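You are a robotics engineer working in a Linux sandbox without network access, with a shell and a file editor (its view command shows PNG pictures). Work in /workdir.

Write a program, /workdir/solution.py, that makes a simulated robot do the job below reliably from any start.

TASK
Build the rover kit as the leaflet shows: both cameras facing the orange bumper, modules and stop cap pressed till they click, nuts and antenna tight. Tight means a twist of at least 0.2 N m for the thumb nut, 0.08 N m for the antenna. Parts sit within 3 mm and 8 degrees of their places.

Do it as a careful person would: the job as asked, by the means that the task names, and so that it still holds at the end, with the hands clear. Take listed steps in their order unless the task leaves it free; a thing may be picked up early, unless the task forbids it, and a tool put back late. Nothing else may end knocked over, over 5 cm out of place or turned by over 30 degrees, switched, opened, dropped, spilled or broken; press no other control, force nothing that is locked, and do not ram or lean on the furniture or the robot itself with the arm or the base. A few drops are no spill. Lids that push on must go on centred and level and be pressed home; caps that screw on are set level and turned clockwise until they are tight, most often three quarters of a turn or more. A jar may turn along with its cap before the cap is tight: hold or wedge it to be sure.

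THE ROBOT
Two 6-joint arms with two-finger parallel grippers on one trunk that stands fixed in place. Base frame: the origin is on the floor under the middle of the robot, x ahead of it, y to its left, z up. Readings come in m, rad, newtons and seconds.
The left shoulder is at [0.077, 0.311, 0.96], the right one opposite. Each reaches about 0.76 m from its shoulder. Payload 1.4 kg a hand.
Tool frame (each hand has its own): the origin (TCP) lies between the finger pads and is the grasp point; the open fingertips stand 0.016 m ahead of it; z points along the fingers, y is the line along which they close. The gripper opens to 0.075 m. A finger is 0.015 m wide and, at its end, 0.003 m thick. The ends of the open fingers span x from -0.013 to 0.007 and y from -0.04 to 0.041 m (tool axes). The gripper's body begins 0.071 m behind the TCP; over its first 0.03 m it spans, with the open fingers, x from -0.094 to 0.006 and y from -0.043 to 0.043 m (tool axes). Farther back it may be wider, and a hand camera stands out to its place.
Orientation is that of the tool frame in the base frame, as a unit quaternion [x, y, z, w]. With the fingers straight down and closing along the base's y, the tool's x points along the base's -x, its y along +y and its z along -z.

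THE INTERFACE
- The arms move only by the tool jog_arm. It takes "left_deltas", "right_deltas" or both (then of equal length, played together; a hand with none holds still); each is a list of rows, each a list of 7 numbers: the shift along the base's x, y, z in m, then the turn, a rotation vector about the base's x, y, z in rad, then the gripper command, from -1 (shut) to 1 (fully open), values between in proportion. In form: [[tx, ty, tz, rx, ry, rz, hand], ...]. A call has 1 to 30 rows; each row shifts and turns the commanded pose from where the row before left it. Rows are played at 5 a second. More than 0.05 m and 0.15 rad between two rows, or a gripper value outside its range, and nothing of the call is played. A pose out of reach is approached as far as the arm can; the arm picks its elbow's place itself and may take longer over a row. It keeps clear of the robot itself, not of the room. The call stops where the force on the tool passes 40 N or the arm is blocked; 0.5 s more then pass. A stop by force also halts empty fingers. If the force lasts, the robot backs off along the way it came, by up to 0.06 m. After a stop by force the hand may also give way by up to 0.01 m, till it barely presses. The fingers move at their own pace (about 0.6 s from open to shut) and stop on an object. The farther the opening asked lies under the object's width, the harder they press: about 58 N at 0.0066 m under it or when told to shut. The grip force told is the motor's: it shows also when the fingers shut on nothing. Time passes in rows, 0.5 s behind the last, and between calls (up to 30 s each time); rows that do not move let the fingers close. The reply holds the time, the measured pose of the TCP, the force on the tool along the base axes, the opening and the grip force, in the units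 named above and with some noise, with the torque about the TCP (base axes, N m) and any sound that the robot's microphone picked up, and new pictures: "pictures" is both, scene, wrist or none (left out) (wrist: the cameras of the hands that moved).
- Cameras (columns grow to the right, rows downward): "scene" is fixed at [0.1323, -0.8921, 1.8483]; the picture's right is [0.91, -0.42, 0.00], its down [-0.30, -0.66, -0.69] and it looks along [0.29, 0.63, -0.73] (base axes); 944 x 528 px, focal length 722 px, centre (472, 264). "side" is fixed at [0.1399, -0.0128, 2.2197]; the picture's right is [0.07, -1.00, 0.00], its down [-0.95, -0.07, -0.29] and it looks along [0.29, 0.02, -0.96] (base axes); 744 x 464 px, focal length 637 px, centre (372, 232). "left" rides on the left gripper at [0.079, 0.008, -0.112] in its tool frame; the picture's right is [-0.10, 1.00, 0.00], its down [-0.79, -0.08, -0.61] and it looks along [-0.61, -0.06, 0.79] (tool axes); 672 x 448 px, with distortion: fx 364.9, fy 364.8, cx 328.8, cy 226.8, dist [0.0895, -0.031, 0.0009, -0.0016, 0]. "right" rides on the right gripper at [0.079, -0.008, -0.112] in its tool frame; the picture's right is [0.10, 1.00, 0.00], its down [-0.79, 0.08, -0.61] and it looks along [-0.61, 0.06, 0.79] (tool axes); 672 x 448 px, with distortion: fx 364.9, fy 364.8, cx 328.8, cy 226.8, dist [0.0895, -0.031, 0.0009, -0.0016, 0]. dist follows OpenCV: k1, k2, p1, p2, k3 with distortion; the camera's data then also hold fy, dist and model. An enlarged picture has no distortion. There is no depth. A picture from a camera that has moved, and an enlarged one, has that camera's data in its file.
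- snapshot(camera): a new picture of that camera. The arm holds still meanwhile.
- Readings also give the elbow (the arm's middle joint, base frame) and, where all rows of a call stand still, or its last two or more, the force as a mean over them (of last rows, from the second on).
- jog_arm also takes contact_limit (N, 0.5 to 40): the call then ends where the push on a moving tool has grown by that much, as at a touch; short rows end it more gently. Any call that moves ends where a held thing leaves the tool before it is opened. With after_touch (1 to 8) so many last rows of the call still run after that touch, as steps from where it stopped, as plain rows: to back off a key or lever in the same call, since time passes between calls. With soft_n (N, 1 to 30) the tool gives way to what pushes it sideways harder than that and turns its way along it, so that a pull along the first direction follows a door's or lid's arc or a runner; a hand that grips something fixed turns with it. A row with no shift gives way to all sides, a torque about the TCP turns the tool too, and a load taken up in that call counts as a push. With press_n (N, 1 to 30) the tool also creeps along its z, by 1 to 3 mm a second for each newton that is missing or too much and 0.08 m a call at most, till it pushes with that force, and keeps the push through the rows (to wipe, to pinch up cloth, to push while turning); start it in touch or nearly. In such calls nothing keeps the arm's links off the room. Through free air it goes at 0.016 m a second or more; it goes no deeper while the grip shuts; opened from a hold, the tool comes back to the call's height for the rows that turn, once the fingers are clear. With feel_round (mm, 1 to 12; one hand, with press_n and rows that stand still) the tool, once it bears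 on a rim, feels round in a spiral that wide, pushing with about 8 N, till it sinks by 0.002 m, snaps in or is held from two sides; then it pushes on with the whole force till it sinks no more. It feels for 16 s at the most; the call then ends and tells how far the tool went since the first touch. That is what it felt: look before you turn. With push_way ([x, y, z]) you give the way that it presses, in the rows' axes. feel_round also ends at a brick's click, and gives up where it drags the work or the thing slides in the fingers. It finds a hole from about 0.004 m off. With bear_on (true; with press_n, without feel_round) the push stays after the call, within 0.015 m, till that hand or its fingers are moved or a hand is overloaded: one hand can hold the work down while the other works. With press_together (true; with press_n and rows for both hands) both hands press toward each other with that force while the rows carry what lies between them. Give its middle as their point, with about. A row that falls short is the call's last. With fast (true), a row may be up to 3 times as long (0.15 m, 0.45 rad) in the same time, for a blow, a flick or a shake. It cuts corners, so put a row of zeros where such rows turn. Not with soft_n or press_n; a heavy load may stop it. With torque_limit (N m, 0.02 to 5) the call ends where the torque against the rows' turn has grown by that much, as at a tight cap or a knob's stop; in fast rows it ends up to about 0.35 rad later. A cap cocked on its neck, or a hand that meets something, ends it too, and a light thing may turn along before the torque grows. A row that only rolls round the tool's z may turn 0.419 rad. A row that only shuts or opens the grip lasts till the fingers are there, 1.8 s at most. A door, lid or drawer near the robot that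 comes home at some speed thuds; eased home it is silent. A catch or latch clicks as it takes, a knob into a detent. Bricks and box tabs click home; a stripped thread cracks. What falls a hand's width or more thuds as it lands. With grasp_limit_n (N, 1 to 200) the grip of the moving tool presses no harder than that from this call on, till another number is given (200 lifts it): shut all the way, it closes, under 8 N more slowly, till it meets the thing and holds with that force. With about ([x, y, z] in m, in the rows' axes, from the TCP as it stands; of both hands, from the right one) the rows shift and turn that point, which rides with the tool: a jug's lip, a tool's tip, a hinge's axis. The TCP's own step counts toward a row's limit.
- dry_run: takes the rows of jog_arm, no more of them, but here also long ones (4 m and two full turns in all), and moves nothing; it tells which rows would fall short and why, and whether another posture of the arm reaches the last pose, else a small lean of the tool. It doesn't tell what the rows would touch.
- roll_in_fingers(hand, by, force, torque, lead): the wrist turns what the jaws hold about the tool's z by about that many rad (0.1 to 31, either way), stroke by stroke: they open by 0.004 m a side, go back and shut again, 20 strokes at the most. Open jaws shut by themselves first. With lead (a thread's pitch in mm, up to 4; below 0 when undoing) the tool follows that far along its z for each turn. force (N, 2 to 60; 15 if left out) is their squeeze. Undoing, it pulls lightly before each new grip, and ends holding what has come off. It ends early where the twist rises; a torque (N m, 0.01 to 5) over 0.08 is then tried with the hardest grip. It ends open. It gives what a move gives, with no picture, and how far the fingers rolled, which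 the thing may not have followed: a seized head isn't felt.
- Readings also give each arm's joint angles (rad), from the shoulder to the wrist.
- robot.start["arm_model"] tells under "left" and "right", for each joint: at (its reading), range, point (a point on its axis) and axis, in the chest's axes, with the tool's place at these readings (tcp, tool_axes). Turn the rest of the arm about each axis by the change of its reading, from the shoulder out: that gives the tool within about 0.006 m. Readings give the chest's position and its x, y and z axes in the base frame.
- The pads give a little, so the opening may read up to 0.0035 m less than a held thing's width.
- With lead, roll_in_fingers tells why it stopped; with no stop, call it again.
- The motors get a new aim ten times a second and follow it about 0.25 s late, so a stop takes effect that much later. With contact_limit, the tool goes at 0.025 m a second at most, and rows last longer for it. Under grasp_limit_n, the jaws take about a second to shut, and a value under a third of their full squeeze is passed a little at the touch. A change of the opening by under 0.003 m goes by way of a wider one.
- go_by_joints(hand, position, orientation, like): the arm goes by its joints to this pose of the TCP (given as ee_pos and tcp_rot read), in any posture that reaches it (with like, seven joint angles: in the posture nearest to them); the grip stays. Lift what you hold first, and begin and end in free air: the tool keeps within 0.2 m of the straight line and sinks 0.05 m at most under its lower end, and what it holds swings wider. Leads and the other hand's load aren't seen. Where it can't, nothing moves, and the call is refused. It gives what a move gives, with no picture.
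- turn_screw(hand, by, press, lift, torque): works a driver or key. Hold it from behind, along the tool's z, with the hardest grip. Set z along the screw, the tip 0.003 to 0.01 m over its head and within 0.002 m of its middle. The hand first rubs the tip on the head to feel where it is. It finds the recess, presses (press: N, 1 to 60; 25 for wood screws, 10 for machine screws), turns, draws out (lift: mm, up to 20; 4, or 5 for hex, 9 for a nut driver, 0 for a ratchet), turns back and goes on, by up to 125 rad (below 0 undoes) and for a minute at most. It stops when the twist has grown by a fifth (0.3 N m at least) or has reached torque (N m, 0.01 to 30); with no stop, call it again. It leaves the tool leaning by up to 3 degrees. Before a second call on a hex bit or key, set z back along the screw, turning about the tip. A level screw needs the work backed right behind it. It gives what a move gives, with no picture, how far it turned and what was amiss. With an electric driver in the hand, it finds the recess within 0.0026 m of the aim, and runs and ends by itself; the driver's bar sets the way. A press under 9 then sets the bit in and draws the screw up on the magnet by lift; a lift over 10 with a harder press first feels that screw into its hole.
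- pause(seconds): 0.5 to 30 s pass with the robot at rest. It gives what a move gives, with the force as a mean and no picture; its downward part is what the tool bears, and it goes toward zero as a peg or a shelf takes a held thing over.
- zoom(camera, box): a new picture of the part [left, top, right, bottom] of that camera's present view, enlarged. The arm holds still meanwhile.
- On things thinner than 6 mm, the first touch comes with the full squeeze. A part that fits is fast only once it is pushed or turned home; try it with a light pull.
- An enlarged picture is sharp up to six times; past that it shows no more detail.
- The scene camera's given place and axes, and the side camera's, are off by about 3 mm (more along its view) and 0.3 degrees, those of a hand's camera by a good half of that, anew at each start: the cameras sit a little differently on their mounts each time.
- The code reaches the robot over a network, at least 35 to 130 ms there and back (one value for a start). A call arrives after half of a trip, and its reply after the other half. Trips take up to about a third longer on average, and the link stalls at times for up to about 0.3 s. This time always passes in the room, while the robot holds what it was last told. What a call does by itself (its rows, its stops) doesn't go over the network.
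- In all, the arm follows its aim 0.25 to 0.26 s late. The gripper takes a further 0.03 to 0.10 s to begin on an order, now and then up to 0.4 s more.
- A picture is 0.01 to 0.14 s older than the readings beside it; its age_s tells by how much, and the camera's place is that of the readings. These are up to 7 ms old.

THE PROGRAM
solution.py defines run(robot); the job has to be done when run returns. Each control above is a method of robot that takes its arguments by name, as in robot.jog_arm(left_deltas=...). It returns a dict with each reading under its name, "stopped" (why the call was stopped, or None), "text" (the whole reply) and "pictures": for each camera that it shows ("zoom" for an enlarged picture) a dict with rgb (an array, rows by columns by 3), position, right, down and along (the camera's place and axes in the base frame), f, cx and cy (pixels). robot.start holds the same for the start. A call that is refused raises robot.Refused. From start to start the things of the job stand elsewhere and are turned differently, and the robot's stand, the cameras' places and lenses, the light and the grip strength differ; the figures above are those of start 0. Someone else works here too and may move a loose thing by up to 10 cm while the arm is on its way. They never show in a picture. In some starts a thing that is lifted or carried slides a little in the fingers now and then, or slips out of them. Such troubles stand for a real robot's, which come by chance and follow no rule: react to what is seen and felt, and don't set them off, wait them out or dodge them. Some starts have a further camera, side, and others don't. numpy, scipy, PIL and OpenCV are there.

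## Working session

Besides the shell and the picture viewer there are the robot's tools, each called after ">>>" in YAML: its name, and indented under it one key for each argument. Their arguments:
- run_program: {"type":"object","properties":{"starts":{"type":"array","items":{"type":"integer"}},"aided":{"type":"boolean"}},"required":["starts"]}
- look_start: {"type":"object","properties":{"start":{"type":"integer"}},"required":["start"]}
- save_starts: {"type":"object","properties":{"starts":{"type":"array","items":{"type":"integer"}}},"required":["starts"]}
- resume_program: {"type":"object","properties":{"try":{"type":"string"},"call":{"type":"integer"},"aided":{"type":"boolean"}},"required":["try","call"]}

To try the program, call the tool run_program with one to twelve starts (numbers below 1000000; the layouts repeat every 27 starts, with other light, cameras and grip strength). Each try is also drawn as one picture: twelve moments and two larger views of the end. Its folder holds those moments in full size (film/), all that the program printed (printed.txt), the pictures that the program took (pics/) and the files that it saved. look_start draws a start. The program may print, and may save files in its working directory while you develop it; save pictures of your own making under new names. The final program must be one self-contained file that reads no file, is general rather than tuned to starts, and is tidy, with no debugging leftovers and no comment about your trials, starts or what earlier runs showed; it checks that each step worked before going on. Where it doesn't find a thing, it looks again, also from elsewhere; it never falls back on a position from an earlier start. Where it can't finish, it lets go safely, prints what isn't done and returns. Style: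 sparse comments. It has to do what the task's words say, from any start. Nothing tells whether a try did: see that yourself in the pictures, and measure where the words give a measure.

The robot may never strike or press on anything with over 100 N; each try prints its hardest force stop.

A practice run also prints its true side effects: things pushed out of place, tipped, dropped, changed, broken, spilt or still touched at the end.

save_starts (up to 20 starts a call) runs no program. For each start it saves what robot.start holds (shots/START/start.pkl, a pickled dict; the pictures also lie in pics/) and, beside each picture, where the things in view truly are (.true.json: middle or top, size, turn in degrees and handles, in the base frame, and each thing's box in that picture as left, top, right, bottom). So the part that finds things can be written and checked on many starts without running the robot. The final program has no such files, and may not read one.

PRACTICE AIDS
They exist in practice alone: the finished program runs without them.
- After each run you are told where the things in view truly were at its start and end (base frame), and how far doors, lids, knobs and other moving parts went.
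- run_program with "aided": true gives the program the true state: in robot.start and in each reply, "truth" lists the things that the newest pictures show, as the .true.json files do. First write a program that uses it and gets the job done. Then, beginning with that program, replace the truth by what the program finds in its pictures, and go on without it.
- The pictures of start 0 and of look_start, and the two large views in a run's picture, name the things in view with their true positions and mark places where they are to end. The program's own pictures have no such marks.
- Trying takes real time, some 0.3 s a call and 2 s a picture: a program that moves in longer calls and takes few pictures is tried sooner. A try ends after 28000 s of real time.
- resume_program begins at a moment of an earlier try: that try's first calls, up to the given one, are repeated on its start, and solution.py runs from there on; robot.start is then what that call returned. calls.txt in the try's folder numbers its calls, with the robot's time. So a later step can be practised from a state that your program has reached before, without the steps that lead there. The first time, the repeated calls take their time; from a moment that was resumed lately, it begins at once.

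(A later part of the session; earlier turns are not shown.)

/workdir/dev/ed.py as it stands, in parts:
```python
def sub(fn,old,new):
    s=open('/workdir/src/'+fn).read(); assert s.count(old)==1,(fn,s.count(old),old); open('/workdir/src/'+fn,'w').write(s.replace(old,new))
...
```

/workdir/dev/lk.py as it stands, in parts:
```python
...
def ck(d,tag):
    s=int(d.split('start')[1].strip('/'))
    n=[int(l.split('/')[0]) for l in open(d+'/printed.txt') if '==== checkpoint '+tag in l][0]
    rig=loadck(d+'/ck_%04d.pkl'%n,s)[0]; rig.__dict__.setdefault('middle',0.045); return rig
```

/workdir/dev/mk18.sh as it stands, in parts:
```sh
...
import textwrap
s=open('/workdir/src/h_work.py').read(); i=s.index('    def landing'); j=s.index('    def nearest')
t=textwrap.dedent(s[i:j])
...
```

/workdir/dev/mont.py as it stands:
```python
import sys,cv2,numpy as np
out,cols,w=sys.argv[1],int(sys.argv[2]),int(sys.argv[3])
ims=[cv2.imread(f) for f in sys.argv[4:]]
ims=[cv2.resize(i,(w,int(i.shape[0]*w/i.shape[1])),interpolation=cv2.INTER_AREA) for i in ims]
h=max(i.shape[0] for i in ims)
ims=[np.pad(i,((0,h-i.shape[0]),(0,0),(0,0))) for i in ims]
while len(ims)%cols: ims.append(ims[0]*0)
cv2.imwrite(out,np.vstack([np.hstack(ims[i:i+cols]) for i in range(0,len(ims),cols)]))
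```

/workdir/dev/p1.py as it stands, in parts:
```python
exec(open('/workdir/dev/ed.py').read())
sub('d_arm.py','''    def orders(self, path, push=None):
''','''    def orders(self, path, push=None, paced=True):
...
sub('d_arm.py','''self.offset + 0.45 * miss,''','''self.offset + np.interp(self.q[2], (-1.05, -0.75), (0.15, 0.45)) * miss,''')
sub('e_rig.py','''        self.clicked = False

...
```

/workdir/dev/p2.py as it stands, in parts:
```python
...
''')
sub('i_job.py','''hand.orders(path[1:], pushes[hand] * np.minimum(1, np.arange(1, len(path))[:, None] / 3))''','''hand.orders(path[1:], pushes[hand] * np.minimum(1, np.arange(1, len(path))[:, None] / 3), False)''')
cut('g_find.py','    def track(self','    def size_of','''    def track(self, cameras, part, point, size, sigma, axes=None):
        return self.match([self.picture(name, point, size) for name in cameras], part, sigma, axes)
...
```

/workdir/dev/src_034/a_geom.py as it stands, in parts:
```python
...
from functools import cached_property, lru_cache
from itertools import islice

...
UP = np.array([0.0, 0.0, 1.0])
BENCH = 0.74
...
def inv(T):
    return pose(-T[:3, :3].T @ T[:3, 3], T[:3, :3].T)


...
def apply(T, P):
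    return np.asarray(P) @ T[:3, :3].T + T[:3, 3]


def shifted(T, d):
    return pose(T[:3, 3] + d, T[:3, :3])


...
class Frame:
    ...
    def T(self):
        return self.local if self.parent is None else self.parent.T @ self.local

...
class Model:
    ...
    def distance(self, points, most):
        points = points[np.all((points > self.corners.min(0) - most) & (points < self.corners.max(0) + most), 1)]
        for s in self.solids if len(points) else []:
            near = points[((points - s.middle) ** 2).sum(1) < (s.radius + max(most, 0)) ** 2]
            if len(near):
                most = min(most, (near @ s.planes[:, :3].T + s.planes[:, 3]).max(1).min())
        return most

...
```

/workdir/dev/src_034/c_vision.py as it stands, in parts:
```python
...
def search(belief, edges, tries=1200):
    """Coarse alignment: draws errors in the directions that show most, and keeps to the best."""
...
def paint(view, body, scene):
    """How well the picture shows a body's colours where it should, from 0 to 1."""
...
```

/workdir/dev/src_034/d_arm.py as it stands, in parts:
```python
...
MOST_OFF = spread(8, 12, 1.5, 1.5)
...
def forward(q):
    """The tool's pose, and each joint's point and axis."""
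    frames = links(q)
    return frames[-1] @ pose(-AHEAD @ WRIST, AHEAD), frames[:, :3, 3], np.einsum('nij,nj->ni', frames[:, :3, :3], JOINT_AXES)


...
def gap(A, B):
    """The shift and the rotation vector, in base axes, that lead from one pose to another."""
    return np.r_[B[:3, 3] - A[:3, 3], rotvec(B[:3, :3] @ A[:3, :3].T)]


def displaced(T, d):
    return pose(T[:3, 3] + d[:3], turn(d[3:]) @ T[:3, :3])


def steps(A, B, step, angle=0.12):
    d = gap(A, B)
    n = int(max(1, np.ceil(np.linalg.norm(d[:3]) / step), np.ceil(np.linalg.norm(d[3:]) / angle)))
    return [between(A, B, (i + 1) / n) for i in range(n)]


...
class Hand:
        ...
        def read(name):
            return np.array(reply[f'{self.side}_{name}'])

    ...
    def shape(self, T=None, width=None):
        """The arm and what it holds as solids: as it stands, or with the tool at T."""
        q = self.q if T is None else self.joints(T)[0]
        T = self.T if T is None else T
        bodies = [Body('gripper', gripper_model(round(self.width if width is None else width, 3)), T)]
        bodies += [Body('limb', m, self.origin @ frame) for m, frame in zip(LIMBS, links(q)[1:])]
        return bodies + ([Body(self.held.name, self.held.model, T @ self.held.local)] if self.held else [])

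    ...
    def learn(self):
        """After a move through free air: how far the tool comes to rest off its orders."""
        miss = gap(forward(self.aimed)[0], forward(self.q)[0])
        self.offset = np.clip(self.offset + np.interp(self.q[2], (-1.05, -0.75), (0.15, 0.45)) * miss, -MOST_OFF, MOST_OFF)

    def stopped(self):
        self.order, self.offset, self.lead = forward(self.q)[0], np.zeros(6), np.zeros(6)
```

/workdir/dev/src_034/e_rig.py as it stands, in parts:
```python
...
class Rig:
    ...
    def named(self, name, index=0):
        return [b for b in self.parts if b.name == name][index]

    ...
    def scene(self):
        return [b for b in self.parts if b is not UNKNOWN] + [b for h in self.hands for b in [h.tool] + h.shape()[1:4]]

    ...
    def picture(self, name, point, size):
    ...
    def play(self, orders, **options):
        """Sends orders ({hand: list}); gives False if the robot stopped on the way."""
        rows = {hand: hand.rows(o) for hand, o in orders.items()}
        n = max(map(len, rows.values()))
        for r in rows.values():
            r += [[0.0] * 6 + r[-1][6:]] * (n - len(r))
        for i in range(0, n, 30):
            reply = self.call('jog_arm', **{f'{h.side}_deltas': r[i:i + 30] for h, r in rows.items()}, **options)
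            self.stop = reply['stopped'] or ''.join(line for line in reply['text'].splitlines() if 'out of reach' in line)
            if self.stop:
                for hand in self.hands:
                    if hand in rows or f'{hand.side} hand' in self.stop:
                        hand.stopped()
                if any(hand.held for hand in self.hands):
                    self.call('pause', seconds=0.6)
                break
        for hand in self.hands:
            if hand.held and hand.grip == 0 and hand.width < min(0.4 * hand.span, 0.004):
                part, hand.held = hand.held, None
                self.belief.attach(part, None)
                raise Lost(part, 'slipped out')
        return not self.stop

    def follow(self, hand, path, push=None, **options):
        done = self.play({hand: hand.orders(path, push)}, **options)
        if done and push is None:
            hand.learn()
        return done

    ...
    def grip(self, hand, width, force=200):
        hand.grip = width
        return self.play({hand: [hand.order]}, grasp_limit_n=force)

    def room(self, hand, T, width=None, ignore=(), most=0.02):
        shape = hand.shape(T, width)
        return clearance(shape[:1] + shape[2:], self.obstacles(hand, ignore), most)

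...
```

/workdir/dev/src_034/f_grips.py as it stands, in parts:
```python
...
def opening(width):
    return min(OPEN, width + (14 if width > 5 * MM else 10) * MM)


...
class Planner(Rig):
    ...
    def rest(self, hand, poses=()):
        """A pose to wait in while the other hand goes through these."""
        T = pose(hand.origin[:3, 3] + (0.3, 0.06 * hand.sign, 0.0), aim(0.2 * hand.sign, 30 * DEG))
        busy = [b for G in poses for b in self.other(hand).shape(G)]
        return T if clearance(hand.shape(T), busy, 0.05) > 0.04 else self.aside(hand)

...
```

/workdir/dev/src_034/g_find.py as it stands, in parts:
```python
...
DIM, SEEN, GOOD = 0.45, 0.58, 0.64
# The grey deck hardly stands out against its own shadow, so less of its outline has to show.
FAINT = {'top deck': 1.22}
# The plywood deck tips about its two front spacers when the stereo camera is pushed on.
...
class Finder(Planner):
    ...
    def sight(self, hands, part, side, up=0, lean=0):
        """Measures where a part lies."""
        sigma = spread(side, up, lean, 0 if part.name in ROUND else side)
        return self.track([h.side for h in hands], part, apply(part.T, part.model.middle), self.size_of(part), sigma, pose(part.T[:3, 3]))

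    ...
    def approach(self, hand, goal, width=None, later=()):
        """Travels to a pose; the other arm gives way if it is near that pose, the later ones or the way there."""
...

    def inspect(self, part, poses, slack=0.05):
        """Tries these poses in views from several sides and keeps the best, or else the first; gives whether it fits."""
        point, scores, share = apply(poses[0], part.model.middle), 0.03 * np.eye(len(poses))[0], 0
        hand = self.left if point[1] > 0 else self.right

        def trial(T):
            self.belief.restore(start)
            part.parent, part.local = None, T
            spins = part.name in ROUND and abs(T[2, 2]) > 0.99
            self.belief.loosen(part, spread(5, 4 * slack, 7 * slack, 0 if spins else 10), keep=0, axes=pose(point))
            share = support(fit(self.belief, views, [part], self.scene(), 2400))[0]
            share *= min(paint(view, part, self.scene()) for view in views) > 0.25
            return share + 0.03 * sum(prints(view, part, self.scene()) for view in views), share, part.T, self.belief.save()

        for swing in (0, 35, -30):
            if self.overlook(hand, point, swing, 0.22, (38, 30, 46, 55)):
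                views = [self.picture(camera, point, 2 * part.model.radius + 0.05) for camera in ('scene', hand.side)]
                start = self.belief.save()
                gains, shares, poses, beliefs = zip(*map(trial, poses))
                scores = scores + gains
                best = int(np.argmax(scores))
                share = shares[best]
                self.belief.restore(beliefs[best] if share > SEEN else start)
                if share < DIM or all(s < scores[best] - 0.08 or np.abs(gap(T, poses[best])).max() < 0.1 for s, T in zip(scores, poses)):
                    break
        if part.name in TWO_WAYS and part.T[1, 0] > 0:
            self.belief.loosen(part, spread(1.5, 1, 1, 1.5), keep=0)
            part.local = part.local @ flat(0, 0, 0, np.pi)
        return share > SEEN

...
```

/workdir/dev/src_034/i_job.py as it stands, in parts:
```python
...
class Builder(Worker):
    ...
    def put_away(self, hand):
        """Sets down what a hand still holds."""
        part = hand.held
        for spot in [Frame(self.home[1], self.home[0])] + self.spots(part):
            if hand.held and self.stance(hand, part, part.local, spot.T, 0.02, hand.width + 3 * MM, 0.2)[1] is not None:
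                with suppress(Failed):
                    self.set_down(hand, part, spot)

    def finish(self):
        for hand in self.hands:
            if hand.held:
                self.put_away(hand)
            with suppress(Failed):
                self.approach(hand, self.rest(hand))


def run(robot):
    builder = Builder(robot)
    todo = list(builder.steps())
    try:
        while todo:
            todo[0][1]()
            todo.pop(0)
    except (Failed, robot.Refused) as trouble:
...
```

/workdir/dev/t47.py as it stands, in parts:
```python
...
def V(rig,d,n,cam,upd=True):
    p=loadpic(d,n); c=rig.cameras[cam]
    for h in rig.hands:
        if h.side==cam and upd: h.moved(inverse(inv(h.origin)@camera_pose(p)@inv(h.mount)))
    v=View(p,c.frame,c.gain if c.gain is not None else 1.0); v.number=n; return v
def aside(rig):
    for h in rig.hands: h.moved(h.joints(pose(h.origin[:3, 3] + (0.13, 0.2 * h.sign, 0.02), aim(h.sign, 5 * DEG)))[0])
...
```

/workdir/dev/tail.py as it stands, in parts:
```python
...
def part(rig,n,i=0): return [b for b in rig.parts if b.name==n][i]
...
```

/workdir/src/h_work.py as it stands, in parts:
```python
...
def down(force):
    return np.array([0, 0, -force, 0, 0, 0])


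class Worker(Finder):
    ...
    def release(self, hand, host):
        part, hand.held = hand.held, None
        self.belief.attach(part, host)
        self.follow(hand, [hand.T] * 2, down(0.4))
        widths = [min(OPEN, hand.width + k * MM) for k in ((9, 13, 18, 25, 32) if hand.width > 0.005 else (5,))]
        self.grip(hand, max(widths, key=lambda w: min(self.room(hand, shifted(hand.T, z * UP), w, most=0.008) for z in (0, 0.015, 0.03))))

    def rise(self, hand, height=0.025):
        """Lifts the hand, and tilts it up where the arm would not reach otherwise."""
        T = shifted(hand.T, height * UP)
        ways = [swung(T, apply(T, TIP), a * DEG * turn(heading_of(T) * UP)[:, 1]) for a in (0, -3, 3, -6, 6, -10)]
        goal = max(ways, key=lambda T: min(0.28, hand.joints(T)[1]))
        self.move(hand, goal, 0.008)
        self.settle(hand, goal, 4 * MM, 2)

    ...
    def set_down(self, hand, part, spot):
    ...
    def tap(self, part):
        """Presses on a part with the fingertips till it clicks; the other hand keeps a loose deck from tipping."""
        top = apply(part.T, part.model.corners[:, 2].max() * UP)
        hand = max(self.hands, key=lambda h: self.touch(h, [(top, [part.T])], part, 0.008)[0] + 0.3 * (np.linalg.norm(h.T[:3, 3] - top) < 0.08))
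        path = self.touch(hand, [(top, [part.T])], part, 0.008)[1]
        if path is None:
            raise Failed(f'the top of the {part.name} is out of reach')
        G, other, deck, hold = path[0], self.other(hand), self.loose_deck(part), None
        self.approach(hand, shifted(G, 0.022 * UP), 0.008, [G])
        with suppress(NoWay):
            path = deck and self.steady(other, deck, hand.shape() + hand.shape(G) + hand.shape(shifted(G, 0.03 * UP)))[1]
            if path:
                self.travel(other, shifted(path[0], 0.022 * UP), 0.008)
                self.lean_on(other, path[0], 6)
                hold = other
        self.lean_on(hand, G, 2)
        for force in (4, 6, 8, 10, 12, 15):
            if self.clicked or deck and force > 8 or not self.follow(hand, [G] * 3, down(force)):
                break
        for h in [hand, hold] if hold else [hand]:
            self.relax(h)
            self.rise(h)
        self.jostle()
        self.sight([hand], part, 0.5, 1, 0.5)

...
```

```bash
cd /workdir; sed -i "s/rig=loadck(d+'\/ck_%04d.pkl'%n,s)\[0\]/rig=loadck(d+'\/ck_%04d.pkl'%n,s if os.path.exists('\/workdir\/shots\/%d'%s) else 0)[0]/" dev/lk.py; cat > dev/t68.py <<'EOF'
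exec(open('/workdir/dev/t47.py').read().split("if __name__")[0])
os.chdir('/tmp')
for s in range(114,126):
    d='/workdir/runs/034_start%d'%s; txt=open(d+'/printed.txt').read(); rig=ck(d,'8'); p=rig.named('stereo camera'); aside(rig)
    n=int(re.search(r'inspect v(\d+) \[. l0 h-?\d+\] \S+ \[. l0 h-?\d+\] \S+\n',txt).group(1))
    b=V(rig,d,n,'right'); a=V(rig,d,n-1,'scene')
    print(s,n,[round(paint(v,p,rig.scene()),2) for v in (a,b)],rig.cameras['scene'].gain,rig.cameras['right'].gain)
EOF
OMP_NUM_THREADS=1 python3 dev/t68.py; python3 dev/mont.py /tmp/m.jpg 3 500 runs/034_start125/v0232.jpg runs/034_start125/v0233.jpg runs/034_start114/v0751.jpg; sed -n '1,/^def paint/p' src/c_vision.py
```

```text
240/0     paint <module> v243 0.75
240/0     paint <module> v244 0.86
114 244 [np.float64(0.75), np.float64(0.86)] [0.94 0.98 0.91] [1.   1.06 0.99]
252/0     paint <module> v255 0.94
252/0     paint <module> v256 0.89
115 256 [np.float64(0.94), np.float64(0.89)] [0.91 0.98 0.95] [1.16 1.28 1.26]
235/0     paint <module> v238 0.91
235/0     paint <module> v239 0.83
116 239 [np.float64(0.91), np.float64(0.83)] [1.   1.05 1.  ] [1.07 1.12 1.1 ]
240/0     paint <module> v243 0.93
240/0     paint <module> v244 0.87
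117 244 [np.float64(0.93), np.float64(0.87)] [1.09 1.12 1.06] [1.03 1.03 0.95]
245/0     paint <module> v248 0.89
245/0     paint <module> v249 0.83
118 249 [np.float64(0.89), np.float64(0.83)] [0.86 0.9  0.86] [0.95 1.08 1.09]
227/0     paint <module> v230 0.95
227/0     paint <module> v231 0.88
119 231 [np.float64(0.95), np.float64(0.88)] [0.82 0.84 0.75] [0.89 0.92 0.82]
224/0     paint <module> v227 0.62
224/0     paint <module> v228 0.90
120 228 [np.float64(0.62), np.float64(0.9)] [0.87 0.96 0.87] [1.09 1.17 1.11]
236/0     paint <module> v239 0.96
236/0     paint <module> v240 0.88
121 240 [np.float64(0.96), np.float64(0.88)] [0.9  0.97 0.89] [0.95 1.02 0.97]
226/0     paint <module> v229 0.96
226/0     paint <module> v230 0.89
122 230 [np.float64(0.96), np.float64(0.89)] [0.93 1.05 1.06] [0.83 0.92 0.96]
251/0     paint <module> v254 0.85
251/0     paint <module> v255 0.89
123 255 [np.float64(0.85), np.float64(0.89)] [0.75 0.88 0.86] [0.91 1.05 1.05]
229/0     paint <module> v232 0.98
229/0     paint <module> v233 0.90
124 233 [np.float64(0.98), np.float64(0.9)] [0.94 0.98 0.9 ] [1.07 1.18 1.14]
229/0     paint <module> v232 0.04
229/0     paint <module> v233 0.87
125 233 [np.float64(0.04), np.float64(0.87)] [0.88 0.98 0.93] [0.92 0.99 0.93]
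# ---------------------------------------------------------------- pictures and fitting

def camera_pose(pic):
    u, _, vt = np.linalg.svd(np.c_[pic['right'], pic['down'], pic['along']])
    return pose(pic['position'], u @ vt)


class View:
    """An enlarged picture (these have no distortion), and the frame of the camera that took it."""

    def __init__(self, pic, frame, gain=1.0):
        self.frame, self.f, self.rgb = frame, float(pic['f']), pic['rgb']
        self.centre = np.array([pic['cx'], pic['cy']]) - 0.5
        self.size = np.array(self.rgb.shape[1::-1])
        self.image = cv2.GaussianBlur(np.float32(self.rgb * np.float32(gain)), (0, 0), 0.6)
        self.slopes = {}

    def balance(self):
        """The gain that gives the bench its usual colour, or None if too little of it shows."""
        grid = np.stack(np.meshgrid(np.linspace(0.42, 0.8, 40), np.linspace(-0.5, 0.45, 90), [BENCH]), -1).reshape(-1, 3)
        uv, z = self.project(grid)
        uv = uv[self.inside(uv) & (z > 0.05)]
        if len(uv) < 300:
            return None
        rgb = sample(self.image, uv[None])[0]
        t = tone_of(rgb)
        green, warm = t[:, 1] - (t[:, 0] + t[:, 2]) / 2, t[:, 0] - t[:, 2]
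        bench = (green > 0.05) & (green < 0.3) & (t.mean(1) > 4.3)
        bench &= max((np.abs(warm - w) < 0.1 for w in np.arange(-0.5, 0.8, 0.02)), key=lambda like: (like & bench).sum())
        return (np.array(GREEN) / np.median(rgb[bench], 0)).astype(np.float32) if bench.sum() > 150 else None

    def project(self, X):
        c = apply(inv(self.frame.T), X)
        return self.f * c[..., :2] / np.maximum(c[..., 2:], 1e-3) + self.centre, c[..., 2]

    def rays(self, uv):
        return unit(np.c_[(uv - self.centre) / self.f, np.ones(len(uv))]) @ self.frame.T[:3, :3].T

    def inside(self, uv):
        return ((uv > 3) & (uv < self.size - 4)).all(-1)

    def slope(self, blur):
        if blur not in self.slopes:
            soft = cv2.GaussianBlur(tone_of(self.image), (0, 0), blur)
            self.slopes[blur] = [blur * 2.5 * g for g in np.gradient(soft, axis=(1, 0))]
        return self.slopes[blur]


def sample(image, uv):
    uv = uv.astype(np.float32)
    return cv2.remap(image, uv[..., 0], uv[..., 1], cv2.INTER_LINEAR, borderMode=cv2.BORDER_REPLICATE)


def hue_first(d):
    """A difference of tones with its brightness, which shading changes, played down."""
    return d - 0.55 * d.mean(-1, keepdims=True)


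def strength(step, expect):
    """From 0 to 1: how well steps of tone across edges agree with the expected ones."""
    size = np.linalg.norm(step, axis=-1)
    sure = np.clip((np.linalg.norm(expect, axis=-1) - 0.15) / 0.25, 0, 1)
    agree = np.clip(0.3 + (unit(hue_first(step)) * unit(expect)).sum(-1), 0.03, 1)
    return size ** 2 / (size ** 2 + (0.12 + 0.2 * sure) ** 2) * (0.6 * (1 - sure) + sure * agree)


class Edges:
    """The visible edge points of one body in one view."""

    def __init__(self, view, body, scene, gap=4.0):
        self.view, self.body = view, body
        T, eye = body.T, view.frame.T[:3, 3]
        P, W = body.model.outline(apply(inv(T), eye))
        X = apply(T, P)
        uv, z = view.project(X)
        along = view.project(X + MM * W @ T[:3, :3].T)[0] - uv
        scale = view.f * MM / np.maximum(z, 1e-3)
        length = np.linalg.norm(along, axis=1)
        keep = (z > 0.03) & view.inside(uv) & (length > 0.15 * scale)
        share = np.cumsum(np.where(keep, np.minimum(1, 2 * length / gap), 0))
        keep &= np.diff(np.floor(np.r_[0, share + 1e-6])) > 0
        self.points = P[keep]
        if not keep.any():
            return
        uv, scale, along = uv[keep], scale[keep], unit(along[keep])
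        normal = along[:, ::-1] * (-1, 1)
        others = [b for b in scene if b is not body] + [body]
        seen = cast(others, eye, view.rays(uv), 0.25 * MM)[0] > np.linalg.norm(X[keep] - eye, axis=1) - 0.2 * MM
        self.points, uv, self.normal, self.scale = self.points[seen], uv[seen], normal[seen], scale[seen]
        aside = self.normal * np.maximum(1.0, 0.6 * self.scale)[:, None]
        rays = view.rays(np.vstack([uv - aside, uv + aside]))
        _, tone, which = cast(others, eye, rays)
        ground = eye + rays * ((BENCH - eye[2]) / np.minimum(rays[:, 2], -1e-6))[:, None]
        tone[(which < 0) & (ground[:, 0] > 0.4) & (ground[:, 0] < 0.8)] = tone_of(np.array(GREEN))
        n = len(uv)
        self.expect = hue_first(np.nan_to_num(tone[n:] - tone[:n]))
        self.border = which[:n] != which[n:]

    def __len__(self):
        return len(self.points)

    def place(self):
        return self.view.project(apply(self.body.T, self.points))[0]

    def jacobian(self):
        """How the points move in the picture with a twist of the body: n x 2 x 6."""
        T = inv(self.view.frame.T) @ self.body.T
        c = apply(T, self.points)
        a = self.view.f / c[:, 2, None, None] * (T[:2, :3] - (c[:, :2] / c[:, 2:])[:, :, None] * T[2, :3])
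        return np.concatenate([a, np.cross(self.points[:, None], a)], axis=2)

    def measure(self, reach):
        """Notes the likeliest edges within reach pixels across each point."""
        self.start = self.place()
        s = np.arange(-reach - 2, reach + 3.0)
        line = self.start[:, None] + s[:, None] * self.normal[:, None]
        along = (self.normal[:, ::-1] * (1, -1))[:, None]
        rgb = sum(sample(self.view.image, line + k * along) for k in (-1.5, 0, 1.5)) / 3
        tone = tone_of(rgb)
        good = strength(tone[:, 2:] - tone[:, :-2], self.expect[:, None] * 0.999)[:, 1:-1]
        rise = np.linalg.norm(rgb[:, 2:] - rgb[:, :-2], axis=2)
        a, b, c = rise[:, :-2], rise[:, 1:-1], rise[:, 2:]
        good = np.where((b >= a) & (b > c) & self.view.inside(line[:, 2:-2]), good, 0)
        where = s[2:-2] + 0.5 * (a - c) / np.minimum(a - 2 * b + c, -1e-6)
        best = np.argsort(-good, axis=1)[:, :5]
        self.found, self.good = np.take_along_axis(where, best, 1), np.take_along_axis(good, best, 1)

    def match(self, slack):
        """Offsets to the measured edges, how far each is believed, and their noise."""
        noise = np.hypot(0.5, 0.25 * self.scale)
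        d = self.found - ((self.place() - self.start) * self.normal).sum(1)[:, None]
        w = self.good * np.exp(-0.5 * np.minimum(d ** 2 / (noise ** 2 + slack ** 2)[:, None], 60))
        total = w.sum(1)
        return (w * d).sum(1) / (total + 1e-12), total / (total + 0.12), noise

    def evidence(self, slack):
        """Information on the body's pose, capped for the errors that all of its edges share."""
        d, weight, noise = self.match(slack)
        J = (self.jacobian() * self.normal[:, :, None]).sum(1)
        w = 0.3 * weight / (noise ** 2 + 0.3 * slack ** 2)
        H, g = J.T @ (w[:, None] * J), J.T @ (w * d)
        middle = self.points.mean(0)
        sight = apply(inv(self.body.T), self.view.frame.T[:3, 3]) - middle
        size = np.ptp(self.points, axis=0).max() + 5 * MM
        bias = 0.06 * MM + 0.1 * MM / self.scale.mean()
        A = adjoint(pose(middle)) * np.r_[[bias] * 3, [2 * bias / size] * 3]
        depth = np.r_[sight, 0, 0, 0] * 2 * bias / size
        cap = np.linalg.inv(np.eye(6) + H @ (A @ A.T + np.outer(depth, depth)))
        return cap @ H, cap @ g

    def support(self):
        return self.match(0.6)[1]


def search(belief, edges, tries=1200):
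    """Coarse alignment: draws errors in the directions that show most, and keeps to the best."""
    stride = max(1, sum(map(len, edges)) // 250)
    moves = [e.jacobian()[::stride] @ belief.relative(e.body, e.view.frame) for e in edges]
    total = sum(map(len, moves))
    J = np.concatenate(moves).reshape(2 * total, -1) / np.sqrt(total)
    size, ways = np.linalg.eigh(J @ belief.P @ J.T)
    main = np.flatnonzero(size > 1.2 ** 2)[-7:]
    if size[-1] < 2.5 ** 2:
        return np.zeros(len(belief.P))
    basis = belief.P @ J.T @ ways[:, main] / np.sqrt(size[main])
    moves = [m @ basis for m in moves]
    rng = np.random.default_rng(0)
    draws, width = 1.3 * rng.normal(size=(tries * len(main) // 6, len(main))), 1.0
    draws[0] = 0
    for _ in range(5):
        score = -0.002 * (draws ** 2).sum(1)
        for e, m in zip(edges, moves):
            normal = e.normal[::stride]
            reach = width * np.sqrt((m ** 2).sum((1, 2)).mean())
            blur = min((1.5, 2.5, 4.0, 6.0), key=lambda b: abs(b - reach / 5))
            uv = e.place()[::stride] + (draws @ m.reshape(-1, len(main)).T).reshape(len(draws), -1, 2)
            gx, gy = (sample(g, uv) for g in e.view.slope(blur))
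            across = gx * normal[:, :1] + gy * normal[:, 1:]
            skew = np.abs(gx * normal[:, 1:] - gy * normal[:, :1]).sum(-1) / (np.abs(across).sum(-1) + 1e-3)
            score += (strength(across, e.expect[::stride]) / (1 + 4 * skew ** 2) * e.view.inside(uv)).sum(1) / total
        best = draws[np.argsort(-score)[:12]]
        width *= 0.5
        n = 50 * len(main)
        draws = best[rng.integers(0, 12, n)] + rng.normal(size=(n, len(main))) * width * 0.6
        draws[:12] = best
    return basis @ best[0]


def fit(belief, views, bodies, scene, tries=1200):
    """Updates the belief so that the bodies' edges lie on those in the views; returns the edges."""
    def gather():
        return [e for e in (Edges(v, b, scene) for v in views for b in bodies) if len(e) > 5]

    edges = gather()
    if not edges:
        return []
    P, x = belief.P, search(belief, edges, tries)
    belief.nudge(x)
    for span in (8, 4):
        edges = gather() if x.any() else edges
        for e in edges:
            e.measure(span)
        maps = [belief.relative(e.body, e.view.frame) for e in edges]
        for slack in np.geomspace(span / 2.5, 0.4, 5):
            H, g = np.zeros_like(P), np.zeros(len(P))
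            for e, A in zip(edges, maps):
                h, b = e.evidence(slack)
                H += A.T @ h @ A
                g += A.T @ b
            s = np.flatnonzero(np.diag(H))
            K = P[:, s] @ np.linalg.inv(np.eye(len(s)) + H[np.ix_(s, s)] @ P[np.ix_(s, s)])
            step = K @ (g + H @ x)[s] - x
            belief.nudge(step)
            x = x + step
    P = P - K @ H[s] @ P
    belief.P = (P + P.T) / 2
    return edges


def support(edges, body=None):
    """The share of outline points that lie on an edge of the picture, and their number."""
    values = [e.support()[e.border] for e in edges if body is None or e.body is body]
    values = np.concatenate(values) if values else np.zeros(0)
    return (values.mean() if len(values) else 0.0), len(values)


def paint(view, body, scene):
```

View /tmp/m.jpg

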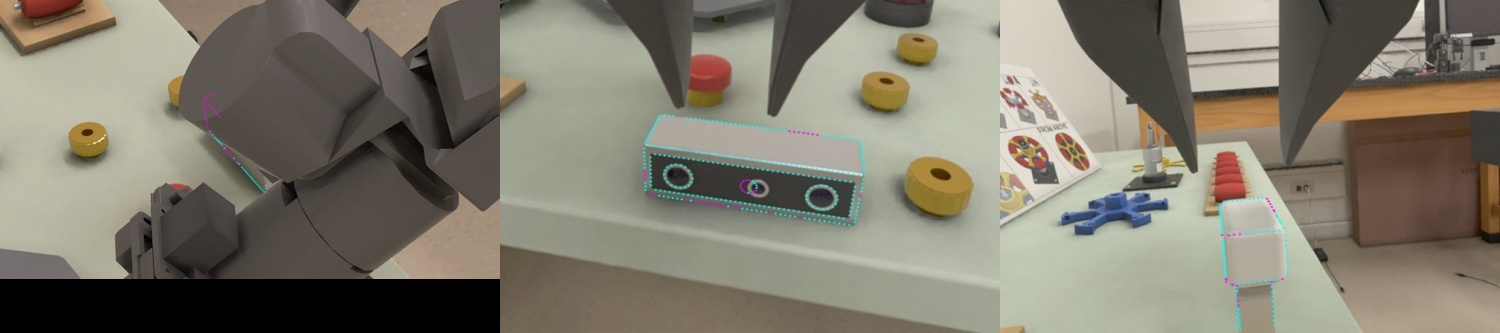

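```bash
cd /workdir; sed -n '/^def cast/,/^def /p' src/a_geom.py; python3 - <<'EOF'
import glob,re,collections
import numpy as np
S=collections.defaultdict(list)
for d in glob.glob('/workdir/runs/02[4-9]_start*')+glob.glob('/workdir/runs/034_start*'):
    L=open(d+'/printed.txt').read().split('\n'); name=None
    for l in L:
        m=re.search(r'PLAN ([a-z ]+) [01]\.',l)
        if m: name=m.group(1)
        m=re.search(r'track v\[\d+\] x(\d+) all (\S+)',l)
        if m and name:
            k=re.search(re.escape(name[:5])+r' +([01]\.\d+)/',l)
            if k: S[name].append((min(float(k.group(1)),float(m.group(2))+0.25),d[-12:].split('/')[-1].replace('start','')))
            name=None
for n,v in S.items(): v.sort(); print(n,len(v),'med %.2f'%np.median([a for a,b in v]),' '.join('%.2f(%s)'%x for x in v[:6]))
EOF
```

```text
def cast(bodies, eye, rays, inset=0.0):
    """Distance to the first solid along each ray, its tone and its number (-1: none)."""
    depth = np.full(len(rays), np.inf)
    tone = np.full((len(rays), 3), np.nan)
    which = np.full(len(rays), -1)
    for b, body in enumerate(bodies):
        T = body.T
        o, local = (eye - T[:3, 3]) @ T[:3, :3], rays @ T[:3, :3]
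        m = body.model.middle - o
        if not np.any(m @ m - (local @ m) ** 2 < body.model.radius ** 2):
            continue
        for s, solid in enumerate(body.model.solids):
            m = solid.middle - o
            k = np.flatnonzero(m @ m - (local @ m) ** 2 < solid.radius ** 2)
            if not len(k):
                continue
            rate = local[k] @ solid.planes[:, :3].T
            rate[np.abs(rate) < 1e-12] = 1e-12
            t = -(solid.planes[:, :3] @ o + solid.planes[:, 3] + inset) / rate
            enter, leave = np.where(rate < 0, t, -np.inf).max(1), np.where(rate > 0, t, np.inf).min(1)
            hit = (enter < leave) & (enter > 0) & (enter < depth[k])
            k = k[hit]
            depth[k], tone[k], which[k] = enter[hit], solid.tone, 100 * b + s
    return depth, tone, which


def clearance(movers, others, most=0.02):
driver 62 med 0.87 0.01(029_67) 0.34(024_32) 0.57(024_32) 0.85(025_18) 0.85(029_73) 0.86(024_31)
battery 63 med 0.78 0.01(029_65) 0.11(034_121) 0.12(024_33) 0.65(025_18) 0.65(029_99) 0.66(028_45)
short spacer 131 med 0.84 0.67(025_59) 0.75(029_67) 0.79(024_28) 0.80(034_123) 0.81(025_17) 0.81(025_25)
plywood deck 43 med 0.81 0.79(025_17) 0.79(025_59) 0.79(029_73) 0.79(029_79) 0.79(029_99) 0.79(034_124)
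stereo camera 57 med 0.75 0.52(025_59) 0.68(029_75) 0.69(034_120) 0.70(024_41) 0.70(025_23) 0.70(025_56)
computer 152 med 0.83 0.56(028_74) 0.69(029_75) 0.69(034_119) 0.70(025_20) 0.70(028_64) 0.70(029_65)
long spacer 119 med 0.75 0.67(024_35) 0.68(029_73) 0.68(034_116) 0.69(025_19) 0.71(025_56) 0.71(029_65)
top deck 43 med 0.77 0.70(029_73) 0.72(024_27) 0.72(024_37) 0.72(029_73) 0.73(024_3) 0.74(034_120)
nut 169 med 0.79 0.00(025_24) 0.10(025_21) 0.18(025_19) 0.19(025_19) 0.30(025_19) 0.34(025_19)
stop cap 37 med 0.83 0.00(024_35) 0.80(029_78) 0.81(024_3) 0.81(024_39) 0.81(029_79) 0.81(029_80)
lidar 36 med 0.72 0.65(034_120) 0.68(024_39) 0.69(024_37) 0.69(025_23) 0.70(024_27) 0.70(024_36)
antenna 36 med 0.83 0.82(024_39) 0.82(029_75) 0.82(034_117) 0.82(034_122) 0.83(024_27) 0.83(024_35)
mast 38 med 0.67 0.58(029_80) 0.58(034_114) 0.60(029_79) 0.61(034_124) 0.63(034_117) 0.65(024_31)
```

```bash
cd /workdir; cat > /tmp/e.py <<'EOF'
exec(open('/workdir/dev/ed.py').read())
sub('g_find.py',"""# The grey deck hardly stands out against its own shadow, so less of its outline has to show.
FAINT = {'top deck': 1.22}""","""# The grey deck and the white mast hardly stand out, so less of their outline has to show.
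FAINT = {'top deck': 1.22, 'mast': 1.17}""")
sub('g_find.py',"""                views = [self.picture(camera, point, 2 * part.model.radius + 0.05) for camera in ('scene', hand.side)]
""","""                cameras = (hand.side,) if self.screened(point) else ('scene', hand.side)
                views = [self.picture(camera, point, 2 * part.model.radius + 0.05) for camera in cameras]
""")
sub('g_find.py',"""    def inspect(self, part, poses, slack=0.05):
""","""    def screened(self, point):
        \"\"\"Whether an arm is in the scene camera's line of sight.\"\"\"
        line = np.linspace(point, self.cameras['scene'].frame.T[:3, 3], 150)
        return any(b.model.distance(apply(inv(b.T), line), 0.03) < 0.02 for hand in self.hands for b in hand.shape())

    def inspect(self, part, poses, slack=0.05):
""")
sub('d_arm.py',"""        miss = gap(forward(self.aimed)[0], forward(self.q)[0])
        self.offset = np.clip(self.offset + np.interp(self.q[2], (-1.05, -0.75), (0.15, 0.45)) * miss, -MOST_OFF, MOST_OFF)

    def stopped(self):
        self.order, self.offset, self.lead = forward(self.q)[0], np.zeros(6), np.zeros(6)
""","""        miss = np.interp(self.q[2], (-1.05, -0.75), (0.15, 0.45)) * gap(forward(self.aimed)[0], forward(self.q)[0])
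        if self.jolted:
            self.order, self.jolted = displaced(self.order, 2 * miss), self.q[2] < -0.9
        else:
            self.offset = np.clip(self.offset + miss, -MOST_OFF, MOST_OFF)

    def stopped(self, jolted=False):
        \"\"\"The commanded pose is now the measured one; only roughly so if the arm has sprung back or swung on.\"\"\"
        self.order, self.offset, self.lead, self.jolted = forward(self.q)[0], np.zeros(6), np.zeros(6), jolted
""")
sub('e_rig.py',"""                        hand.stopped()
""","""                        hand.stopped('torque' not in self.stop)
""")
sub('h_work.py',"(4, 6, 8, 10, 12, 15)","(4, 6, 8, 9, 10, 12, 15)")
sub('i_job.py',"""                    self.set_down(hand, part, spot)

    def finish(self):
        for hand in self.hands:
            if hand.held:
                self.put_away(hand)
            with suppress(Failed):
                self.approach(hand, self.rest(hand))
""","""                    self.set_down(hand, part, spot)
        if hand.held:
            path = steps(hand.T, shifted(hand.T, (BENCH - part.T[2, 3]) * UP), 0.003)
            self.follow(hand, [hand.T, *takewhile(lambda T: self.room(hand, T) > 0, path)], down(0))
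            self.release(hand, None)
            self.rise(hand)

    def finish(self):
        for hand in self.hands:
            with suppress(Failed, self.robot.Refused):
                if hand.held:
                    self.put_away(hand)
                elif hand.grip == 0:
                    self.grip(hand, opening(hand.width))
            with suppress(Failed, self.robot.Refused):
                self.approach(hand, self.rest(hand))
""")
sub('a_geom.py',"import islice","import islice, takewhile")
EOF
python3 /tmp/e.py; cat src/a_geom.py; grep -h "torque" runs/034_start114/printed.txt | head -2
```

```text
"""Builds the rover kit: edge models are fitted to the pictures, and parts are set by sight and by feel."""
import re
from contextlib import suppress
from functools import cached_property, lru_cache
from itertools import islice, takewhile

import cv2
import numpy as np
from scipy.sparse.csgraph import dijkstra
from scipy.spatial import ConvexHull
from scipy.spatial.distance import cdist
from scipy.spatial.transform import Rotation

MM = 0.001
DEG = np.pi / 180
UP = np.array([0.0, 0.0, 1.0])
BENCH = 0.74


# ---------------------------------------------------------------- poses

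def turn(v):
    x, y, z = v
    a = np.sqrt(x * x + y * y + z * z)
    K = np.array([[0, -z, y], [z, 0, -x], [-y, x, 0]])
    if a < 1e-9:
        return np.eye(3) + K
    return np.eye(3) + np.sin(a) / a * K + (1 - np.cos(a)) / a ** 2 * K @ K


def rotvec(R):
    return Rotation.from_matrix(R).as_rotvec()


def pose(p=(0, 0, 0), R=None):
    T = np.eye(4)
    T[:3, 3] = p
    if R is not None:
        T[:3, :3] = R
    return T


def flat(x, y, z, yaw=0.0):
    return pose((x, y, z), turn((0, 0, yaw)))


def inv(T):
    return pose(-T[:3, :3].T @ T[:3, 3], T[:3, :3].T)


def twist(d):
    return pose(d[:3], turn(d[3:]))


def untwist(T):
    return np.r_[T[:3, 3], rotvec(T[:3, :3])]


def apply(T, P):
    return np.asarray(P) @ T[:3, :3].T + T[:3, 3]


def shifted(T, d):
    return pose(T[:3, 3] + d, T[:3, :3])


def swung(T, centre, v):
    """T turned by the rotation vector v about a point."""
    return pose(centre, turn(v)) @ pose(-np.asarray(centre)) @ T


def between(A, B, s):
    return pose(A[:3, 3] + s * (B[:3, 3] - A[:3, 3]), turn(s * rotvec(B[:3, :3] @ A[:3, :3].T)) @ A[:3, :3])


def yaw_of(T):
    return np.arctan2(T[1, 0] - T[0, 1], T[0, 0] + T[1, 1])


def lean_of(T):
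    return np.arccos(np.clip(T[2, 2], -1, 1))


def wrap(a, period=2 * np.pi):
    return (a + period / 2) % period - period / 2


def unit(v):
    return v / np.maximum(np.linalg.norm(v, axis=-1, keepdims=True), 1e-12)


def spread(side, up, lean, yaw):
    """Standard deviations of a pose, from mm and degrees."""
    return np.array([side * MM, side * MM, up * MM, lean * DEG, lean * DEG, yaw * DEG])


def adjoint(T):
    A = np.zeros((6, 6))
    A[:3, :3] = A[3:, 3:] = T[:3, :3]
    A[:3, 3:] = np.cross(T[:3, 3], T[:3, :3].T).T
    return A


class Frame:
    def __init__(self, local=None, parent=None):
        self.local = np.eye(4) if local is None else local
        self.parent = parent
        self.gain = np.eye(6)

    @property
    def T(self):
        return self.local if self.parent is None else self.parent.T @ self.local

    def chain(self):
        return [self] + (self.parent.chain() if self.parent else [])

    def put(self, T):
        self.local = T if self.parent is None else inv(self.parent.T) @ T

    def nudge(self, d):
        self.local = self.local @ twist(d)


class Body(Frame):
    def __init__(self, name, model, local=None, parent=None):
        super().__init__(local, parent)
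        self.name, self.model = name, model


class Belief:
    """One joint Gaussian over the errors of all frames: cameras, arms and parts."""

    def __init__(self):
        self.frames, self.P = [], np.zeros((0, 0))

    def at(self, frame):
        if frame not in self.frames:
            self.frames.append(frame)
            self.P = np.pad(self.P, (0, 6))
        i = 6 * self.frames.index(frame)
        return slice(i, i + 6)

    def loosen(self, frame, sigma, keep=1.0, axes=None):
        s = self.at(frame)
        self.P[s] *= keep
        self.P[:, s] *= keep
        self.widen([frame], np.diag(sigma) if axes is None else adjoint(inv(frame.T) @ axes) * sigma)

    def widen(self, frames, A):
        """Adds independent errors; each column tells how one of them moves the frames."""
        s = np.r_[tuple(self.at(f) for f in frames)]
        self.P[np.ix_(s, s)] += A @ A.T

    def relative(self, frame, other):
        """Maps the errors of all frames to that of one frame as seen from another."""
        A, back = np.zeros((6, len(self.P))), inv(frame.T)
        for sign, end in ((1, frame), (-1, other)):
            for f in end.chain() if end else []:
                if f in self.frames:
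                    A[:, self.at(f)] += sign * adjoint(back @ f.T) @ f.gain
        return A

    def doubt(self, frame, other):
        A = self.relative(frame, other)
        return np.sqrt(np.maximum(np.diag(A @ self.P @ A.T), 0))

    def attach(self, frame, parent):
        s, A, T = self.at(frame), self.relative(frame, parent), frame.T
        self.P[s] = A @ self.P
        self.P[:, s] = self.P @ A.T
        frame.parent = parent
        frame.put(T)

    def nudge(self, step):
        for frame, d in zip(self.frames, step.reshape(-1, 6)):
            frame.nudge(d)

    def know(self, frame, local, sigma):
        """Takes in that the frame has this place on its parent, within sigma along its own axes."""
        s = self.at(frame)
        K = self.P[:, s] @ np.linalg.inv(self.P[s, s] + np.diag(sigma ** 2))
        self.nudge(K @ untwist(inv(frame.local) @ local))
        self.P = self.P - K @ self.P[s]
        self.P = (self.P + self.P.T) / 2

    def save(self):
        return self.P.copy(), [(f, dict(vars(f))) for f in self.frames]

    def restore(self, saved):
        self.P, self.frames = saved[0].copy(), [f for f, _ in saved[1]]
        for f, state in saved[1]:
            vars(f).update(state)


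# ---------------------------------------------------------------- models (given in mm)

class Solid:
    def __init__(self, corners, colour):
        self.corners = np.asarray(corners, float) * MM
        hull = ConvexHull(self.corners)
        self.planes = hull.equations[np.unique(hull.equations.round(6), axis=0, return_index=True)[1]]
        self.rims = [np.delete(face, k) for i, face in enumerate(hull.simplices) for k, j in enumerate(hull.neighbors[i])
                     if i < j and hull.equations[i, :3] @ hull.equations[j, :3] < 0.9999]
        self.middle = (self.corners.min(0) + self.corners.max(0)) / 2
        self.radius = np.linalg.norm(self.corners - self.middle, axis=1).max()
        self.tone = np.full(3, np.nan) if colour is None else tone_of(np.array(colour, np.float32))


def tone_of(rgb):
    return np.log(rgb.astype(np.float32) + 14)


class Model:
    """Convex solids that hide things, with the edges that a camera may see."""

    def __init__(self):
        self.solids, self.cones = [], []
        self.points, self.ways = np.zeros((0, 3)), np.zeros((0, 3))

    def hull(self, corners, colour):
        self.solids.append(Solid(corners, colour))
        self.corners = np.vstack([s.corners for s in self.solids])
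        self.middle = (self.corners.min(0) + self.corners.max(0)) / 2
        self.radius = np.linalg.norm(self.corners - self.middle, axis=1).max()
        return self

    @cached_property
    def skin(self):
        """Points along the edges of the solids."""
        lines = [s.corners[pair] for s in self.solids for pair in s.rims]
        points = np.vstack([np.linspace(a, b, int(np.linalg.norm(b - a) / (3.5 * MM)) + 2) for a, b in lines])
        return points[np.unique(np.round(points / (2.5 * MM)), axis=0, return_index=True)[1]]

    def distance(self, points, most):
        points = points[np.all((points > self.corners.min(0) - most) & (points < self.corners.max(0) + most), 1)]
        for s in self.solids if len(points) else []:
            near = points[((points - s.middle) ** 2).sum(1) < (s.radius + max(most, 0)) ** 2]
            if len(near):
                most = min(most, (near @ s.planes[:, :3].T + s.planes[:, 3]).max(1).min())
        return most

    def edge(self, points, ways):
        self.points = np.vstack([self.points, points * MM])
        self.ways = np.vstack([self.ways, unit(ways)])

    def line(self, a, b):
        a, b = np.array(a, float), np.array(b, float)
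        n = max(1, int(np.linalg.norm(b - a) / 2 - 0.3))
        self.edge(a + (np.arange(n)[:, None] + 1) / (n + 1) * (b - a), np.tile(b - a, (n, 1)))

    def loop(self, corners):
        for a, b in zip(corners, corners[1:] + corners[:1]):
            self.line(a, b)

    def arc(self, x, y, z, r, start=0, end=360):
        n = max(16, int(r * (end - start) * DEG / 2))
        a = (start + (np.arange(n) + 0.5) / n * (end - start)) * DEG
        c, s = np.cos(a), np.sin(a)
        self.edge(np.c_[x + r * c, y + r * s, z + 0 * a], np.c_[-s, c, 0 * a])

    def lens(self, x, y, z, r):
        a = np.linspace(0, 2 * np.pi, max(16, int(np.pi * r)), endpoint=False)
        self.edge(np.c_[x + r * np.cos(a), y + 0 * a, z + r * np.sin(a)], np.c_[-np.sin(a), 0 * a, np.cos(a)])

    def prism(self, outline, low, high, colour, edges='lhs'):
        for mark, z in (('l', low), ('h', high)):
            if mark in edges:
                self.loop([(x, y, z) for x, y in outline])
        if 's' in edges:
            for x, y in outline:
                self.line((x, y, low), (x, y, high))
        return self.hull([(x, y, z) for x, y in outline for z in (low, high)], colour)

    def box(self, x, y, long, wide, low, high, colour, edges='lhs'):
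        return self.prism(oblong(x, y, long, wide), low, high, colour, edges)

    def tray(self, x, y, long, wide, wall, low, high, colour):
        for s in (-1, 1):
            self.box(x + s * (long - wall) / 2, y, wall, wide, low, high, colour, '')
            self.box(x, y + s * (wide - wall) / 2, long, wall, low, high, colour, '')
        for less in (0, 2 * wall):
            for z in (low, high):
                self.loop([(a, b, z) for a, b in oblong(x, y, long - less, wide - less)])
        for a, b in oblong(x, y, long, wide):
            self.line((a, b, low), (a, b, high))
        return self

    def drum(self, x, y, r, low, high, colour, edges='lhs', top=None):
        top = r if top is None else top
        a = np.arange(0, 2 * np.pi, np.pi / (24 if r > 40 else 10))
        for mark, z, radius in (('l', low, r), ('h', high, top)):
            if mark in edges:
                self.arc(x, y, z, radius)
        if 's' in edges:
            self.cones.append(np.array([x, y, r, top, low, high]) * MM)
        return self.hull(np.vstack([np.c_[x + k * np.cos(a), y + k * np.sin(a), z + 0 * a]
                                    for k, z in ((r, low), (top, high))]), colour)

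    def outline(self, eye):
        """Edge points and directions, with the silhouettes of round solids as seen from eye."""
        points, ways = [self.points], [self.ways]
        for x, y, r, top, low, high in self.cones:
            n = max(1, int((high - low) / (2 * MM) - 0.3))
            s = (np.arange(n) + 1) / (n + 1)
            at_eye = r + (top - r) * (eye[2] - low) / (high - low)
            c = at_eye / max(np.hypot(eye[0] - x, eye[1] - y), 1e-9)
            if abs(c) < 1:
                for side in (-1, 1):
                    a = np.arctan2(eye[1] - y, eye[0] - x) + side * np.arccos(c)
                    A = np.array([x + r * np.cos(a), y + r * np.sin(a), low])
                    B = np.array([x + top * np.cos(a), y + top * np.sin(a), high])
                    points.append(A + s[:, None] * (B - A))
                    ways.append(np.tile(unit(B - A), (n, 1)))
        return np.vstack(points), np.vstack(ways)


def oblong(x, y, long, wide):
    return [(x + a * long / 2, y + b * wide / 2) for a, b in ((-1, -1), (1, -1), (1, 1), (-1, 1))]


def cast(bodies, eye, rays, inset=0.0):
    """Distance to the first solid along each ray, its tone and its number (-1: none)."""
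    depth = np.full(len(rays), np.inf)
    tone = np.full((len(rays), 3), np.nan)
    which = np.full(len(rays), -1)
    for b, body in enumerate(bodies):
        T = body.T
        o, local = (eye - T[:3, 3]) @ T[:3, :3], rays @ T[:3, :3]
        m = body.model.middle - o
        if not np.any(m @ m - (local @ m) ** 2 < body.model.radius ** 2):
            continue
        for s, solid in enumerate(body.model.solids):
            m = solid.middle - o
            k = np.flatnonzero(m @ m - (local @ m) ** 2 < solid.radius ** 2)
            if not len(k):
                continue
            rate = local[k] @ solid.planes[:, :3].T
            rate[np.abs(rate) < 1e-12] = 1e-12
            t = -(solid.planes[:, :3] @ o + solid.planes[:, 3] + inset) / rate
            enter, leave = np.where(rate < 0, t, -np.inf).max(1), np.where(rate > 0, t, np.inf).min(1)
            hit = (enter < leave) & (enter > 0) & (enter < depth[k])
            k = k[hit]
            depth[k], tone[k], which[k] = enter[hit], solid.tone, 100 * b + s
    return depth, tone, which


def clearance(movers, others, most=0.02):
    """The least distance between two sets of bodies, up to most."""
    others = [(b.model, b.T) for b in others]
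    for body in movers:
        a, back = body.model, inv(body.T)
        for b, T in others:
            T = back @ T
            if np.linalg.norm(apply(T, b.middle) - a.middle) < a.radius + b.radius + most:
                most = b.distance(apply(inv(T), a.skin), most)
                if b.radius < 0.25:
                    most = a.distance(apply(T, b.skin), most)
    return most


739/1141    >> jog_arm [] stopped in row 4 (left hand): the torque grew by the amount asked; the commanded pose is now the measured one
745/1149    >> jog_arm [] stopped in row 3 (left hand): the torque grew by the amount asked; the commanded pose is now the measured one
```

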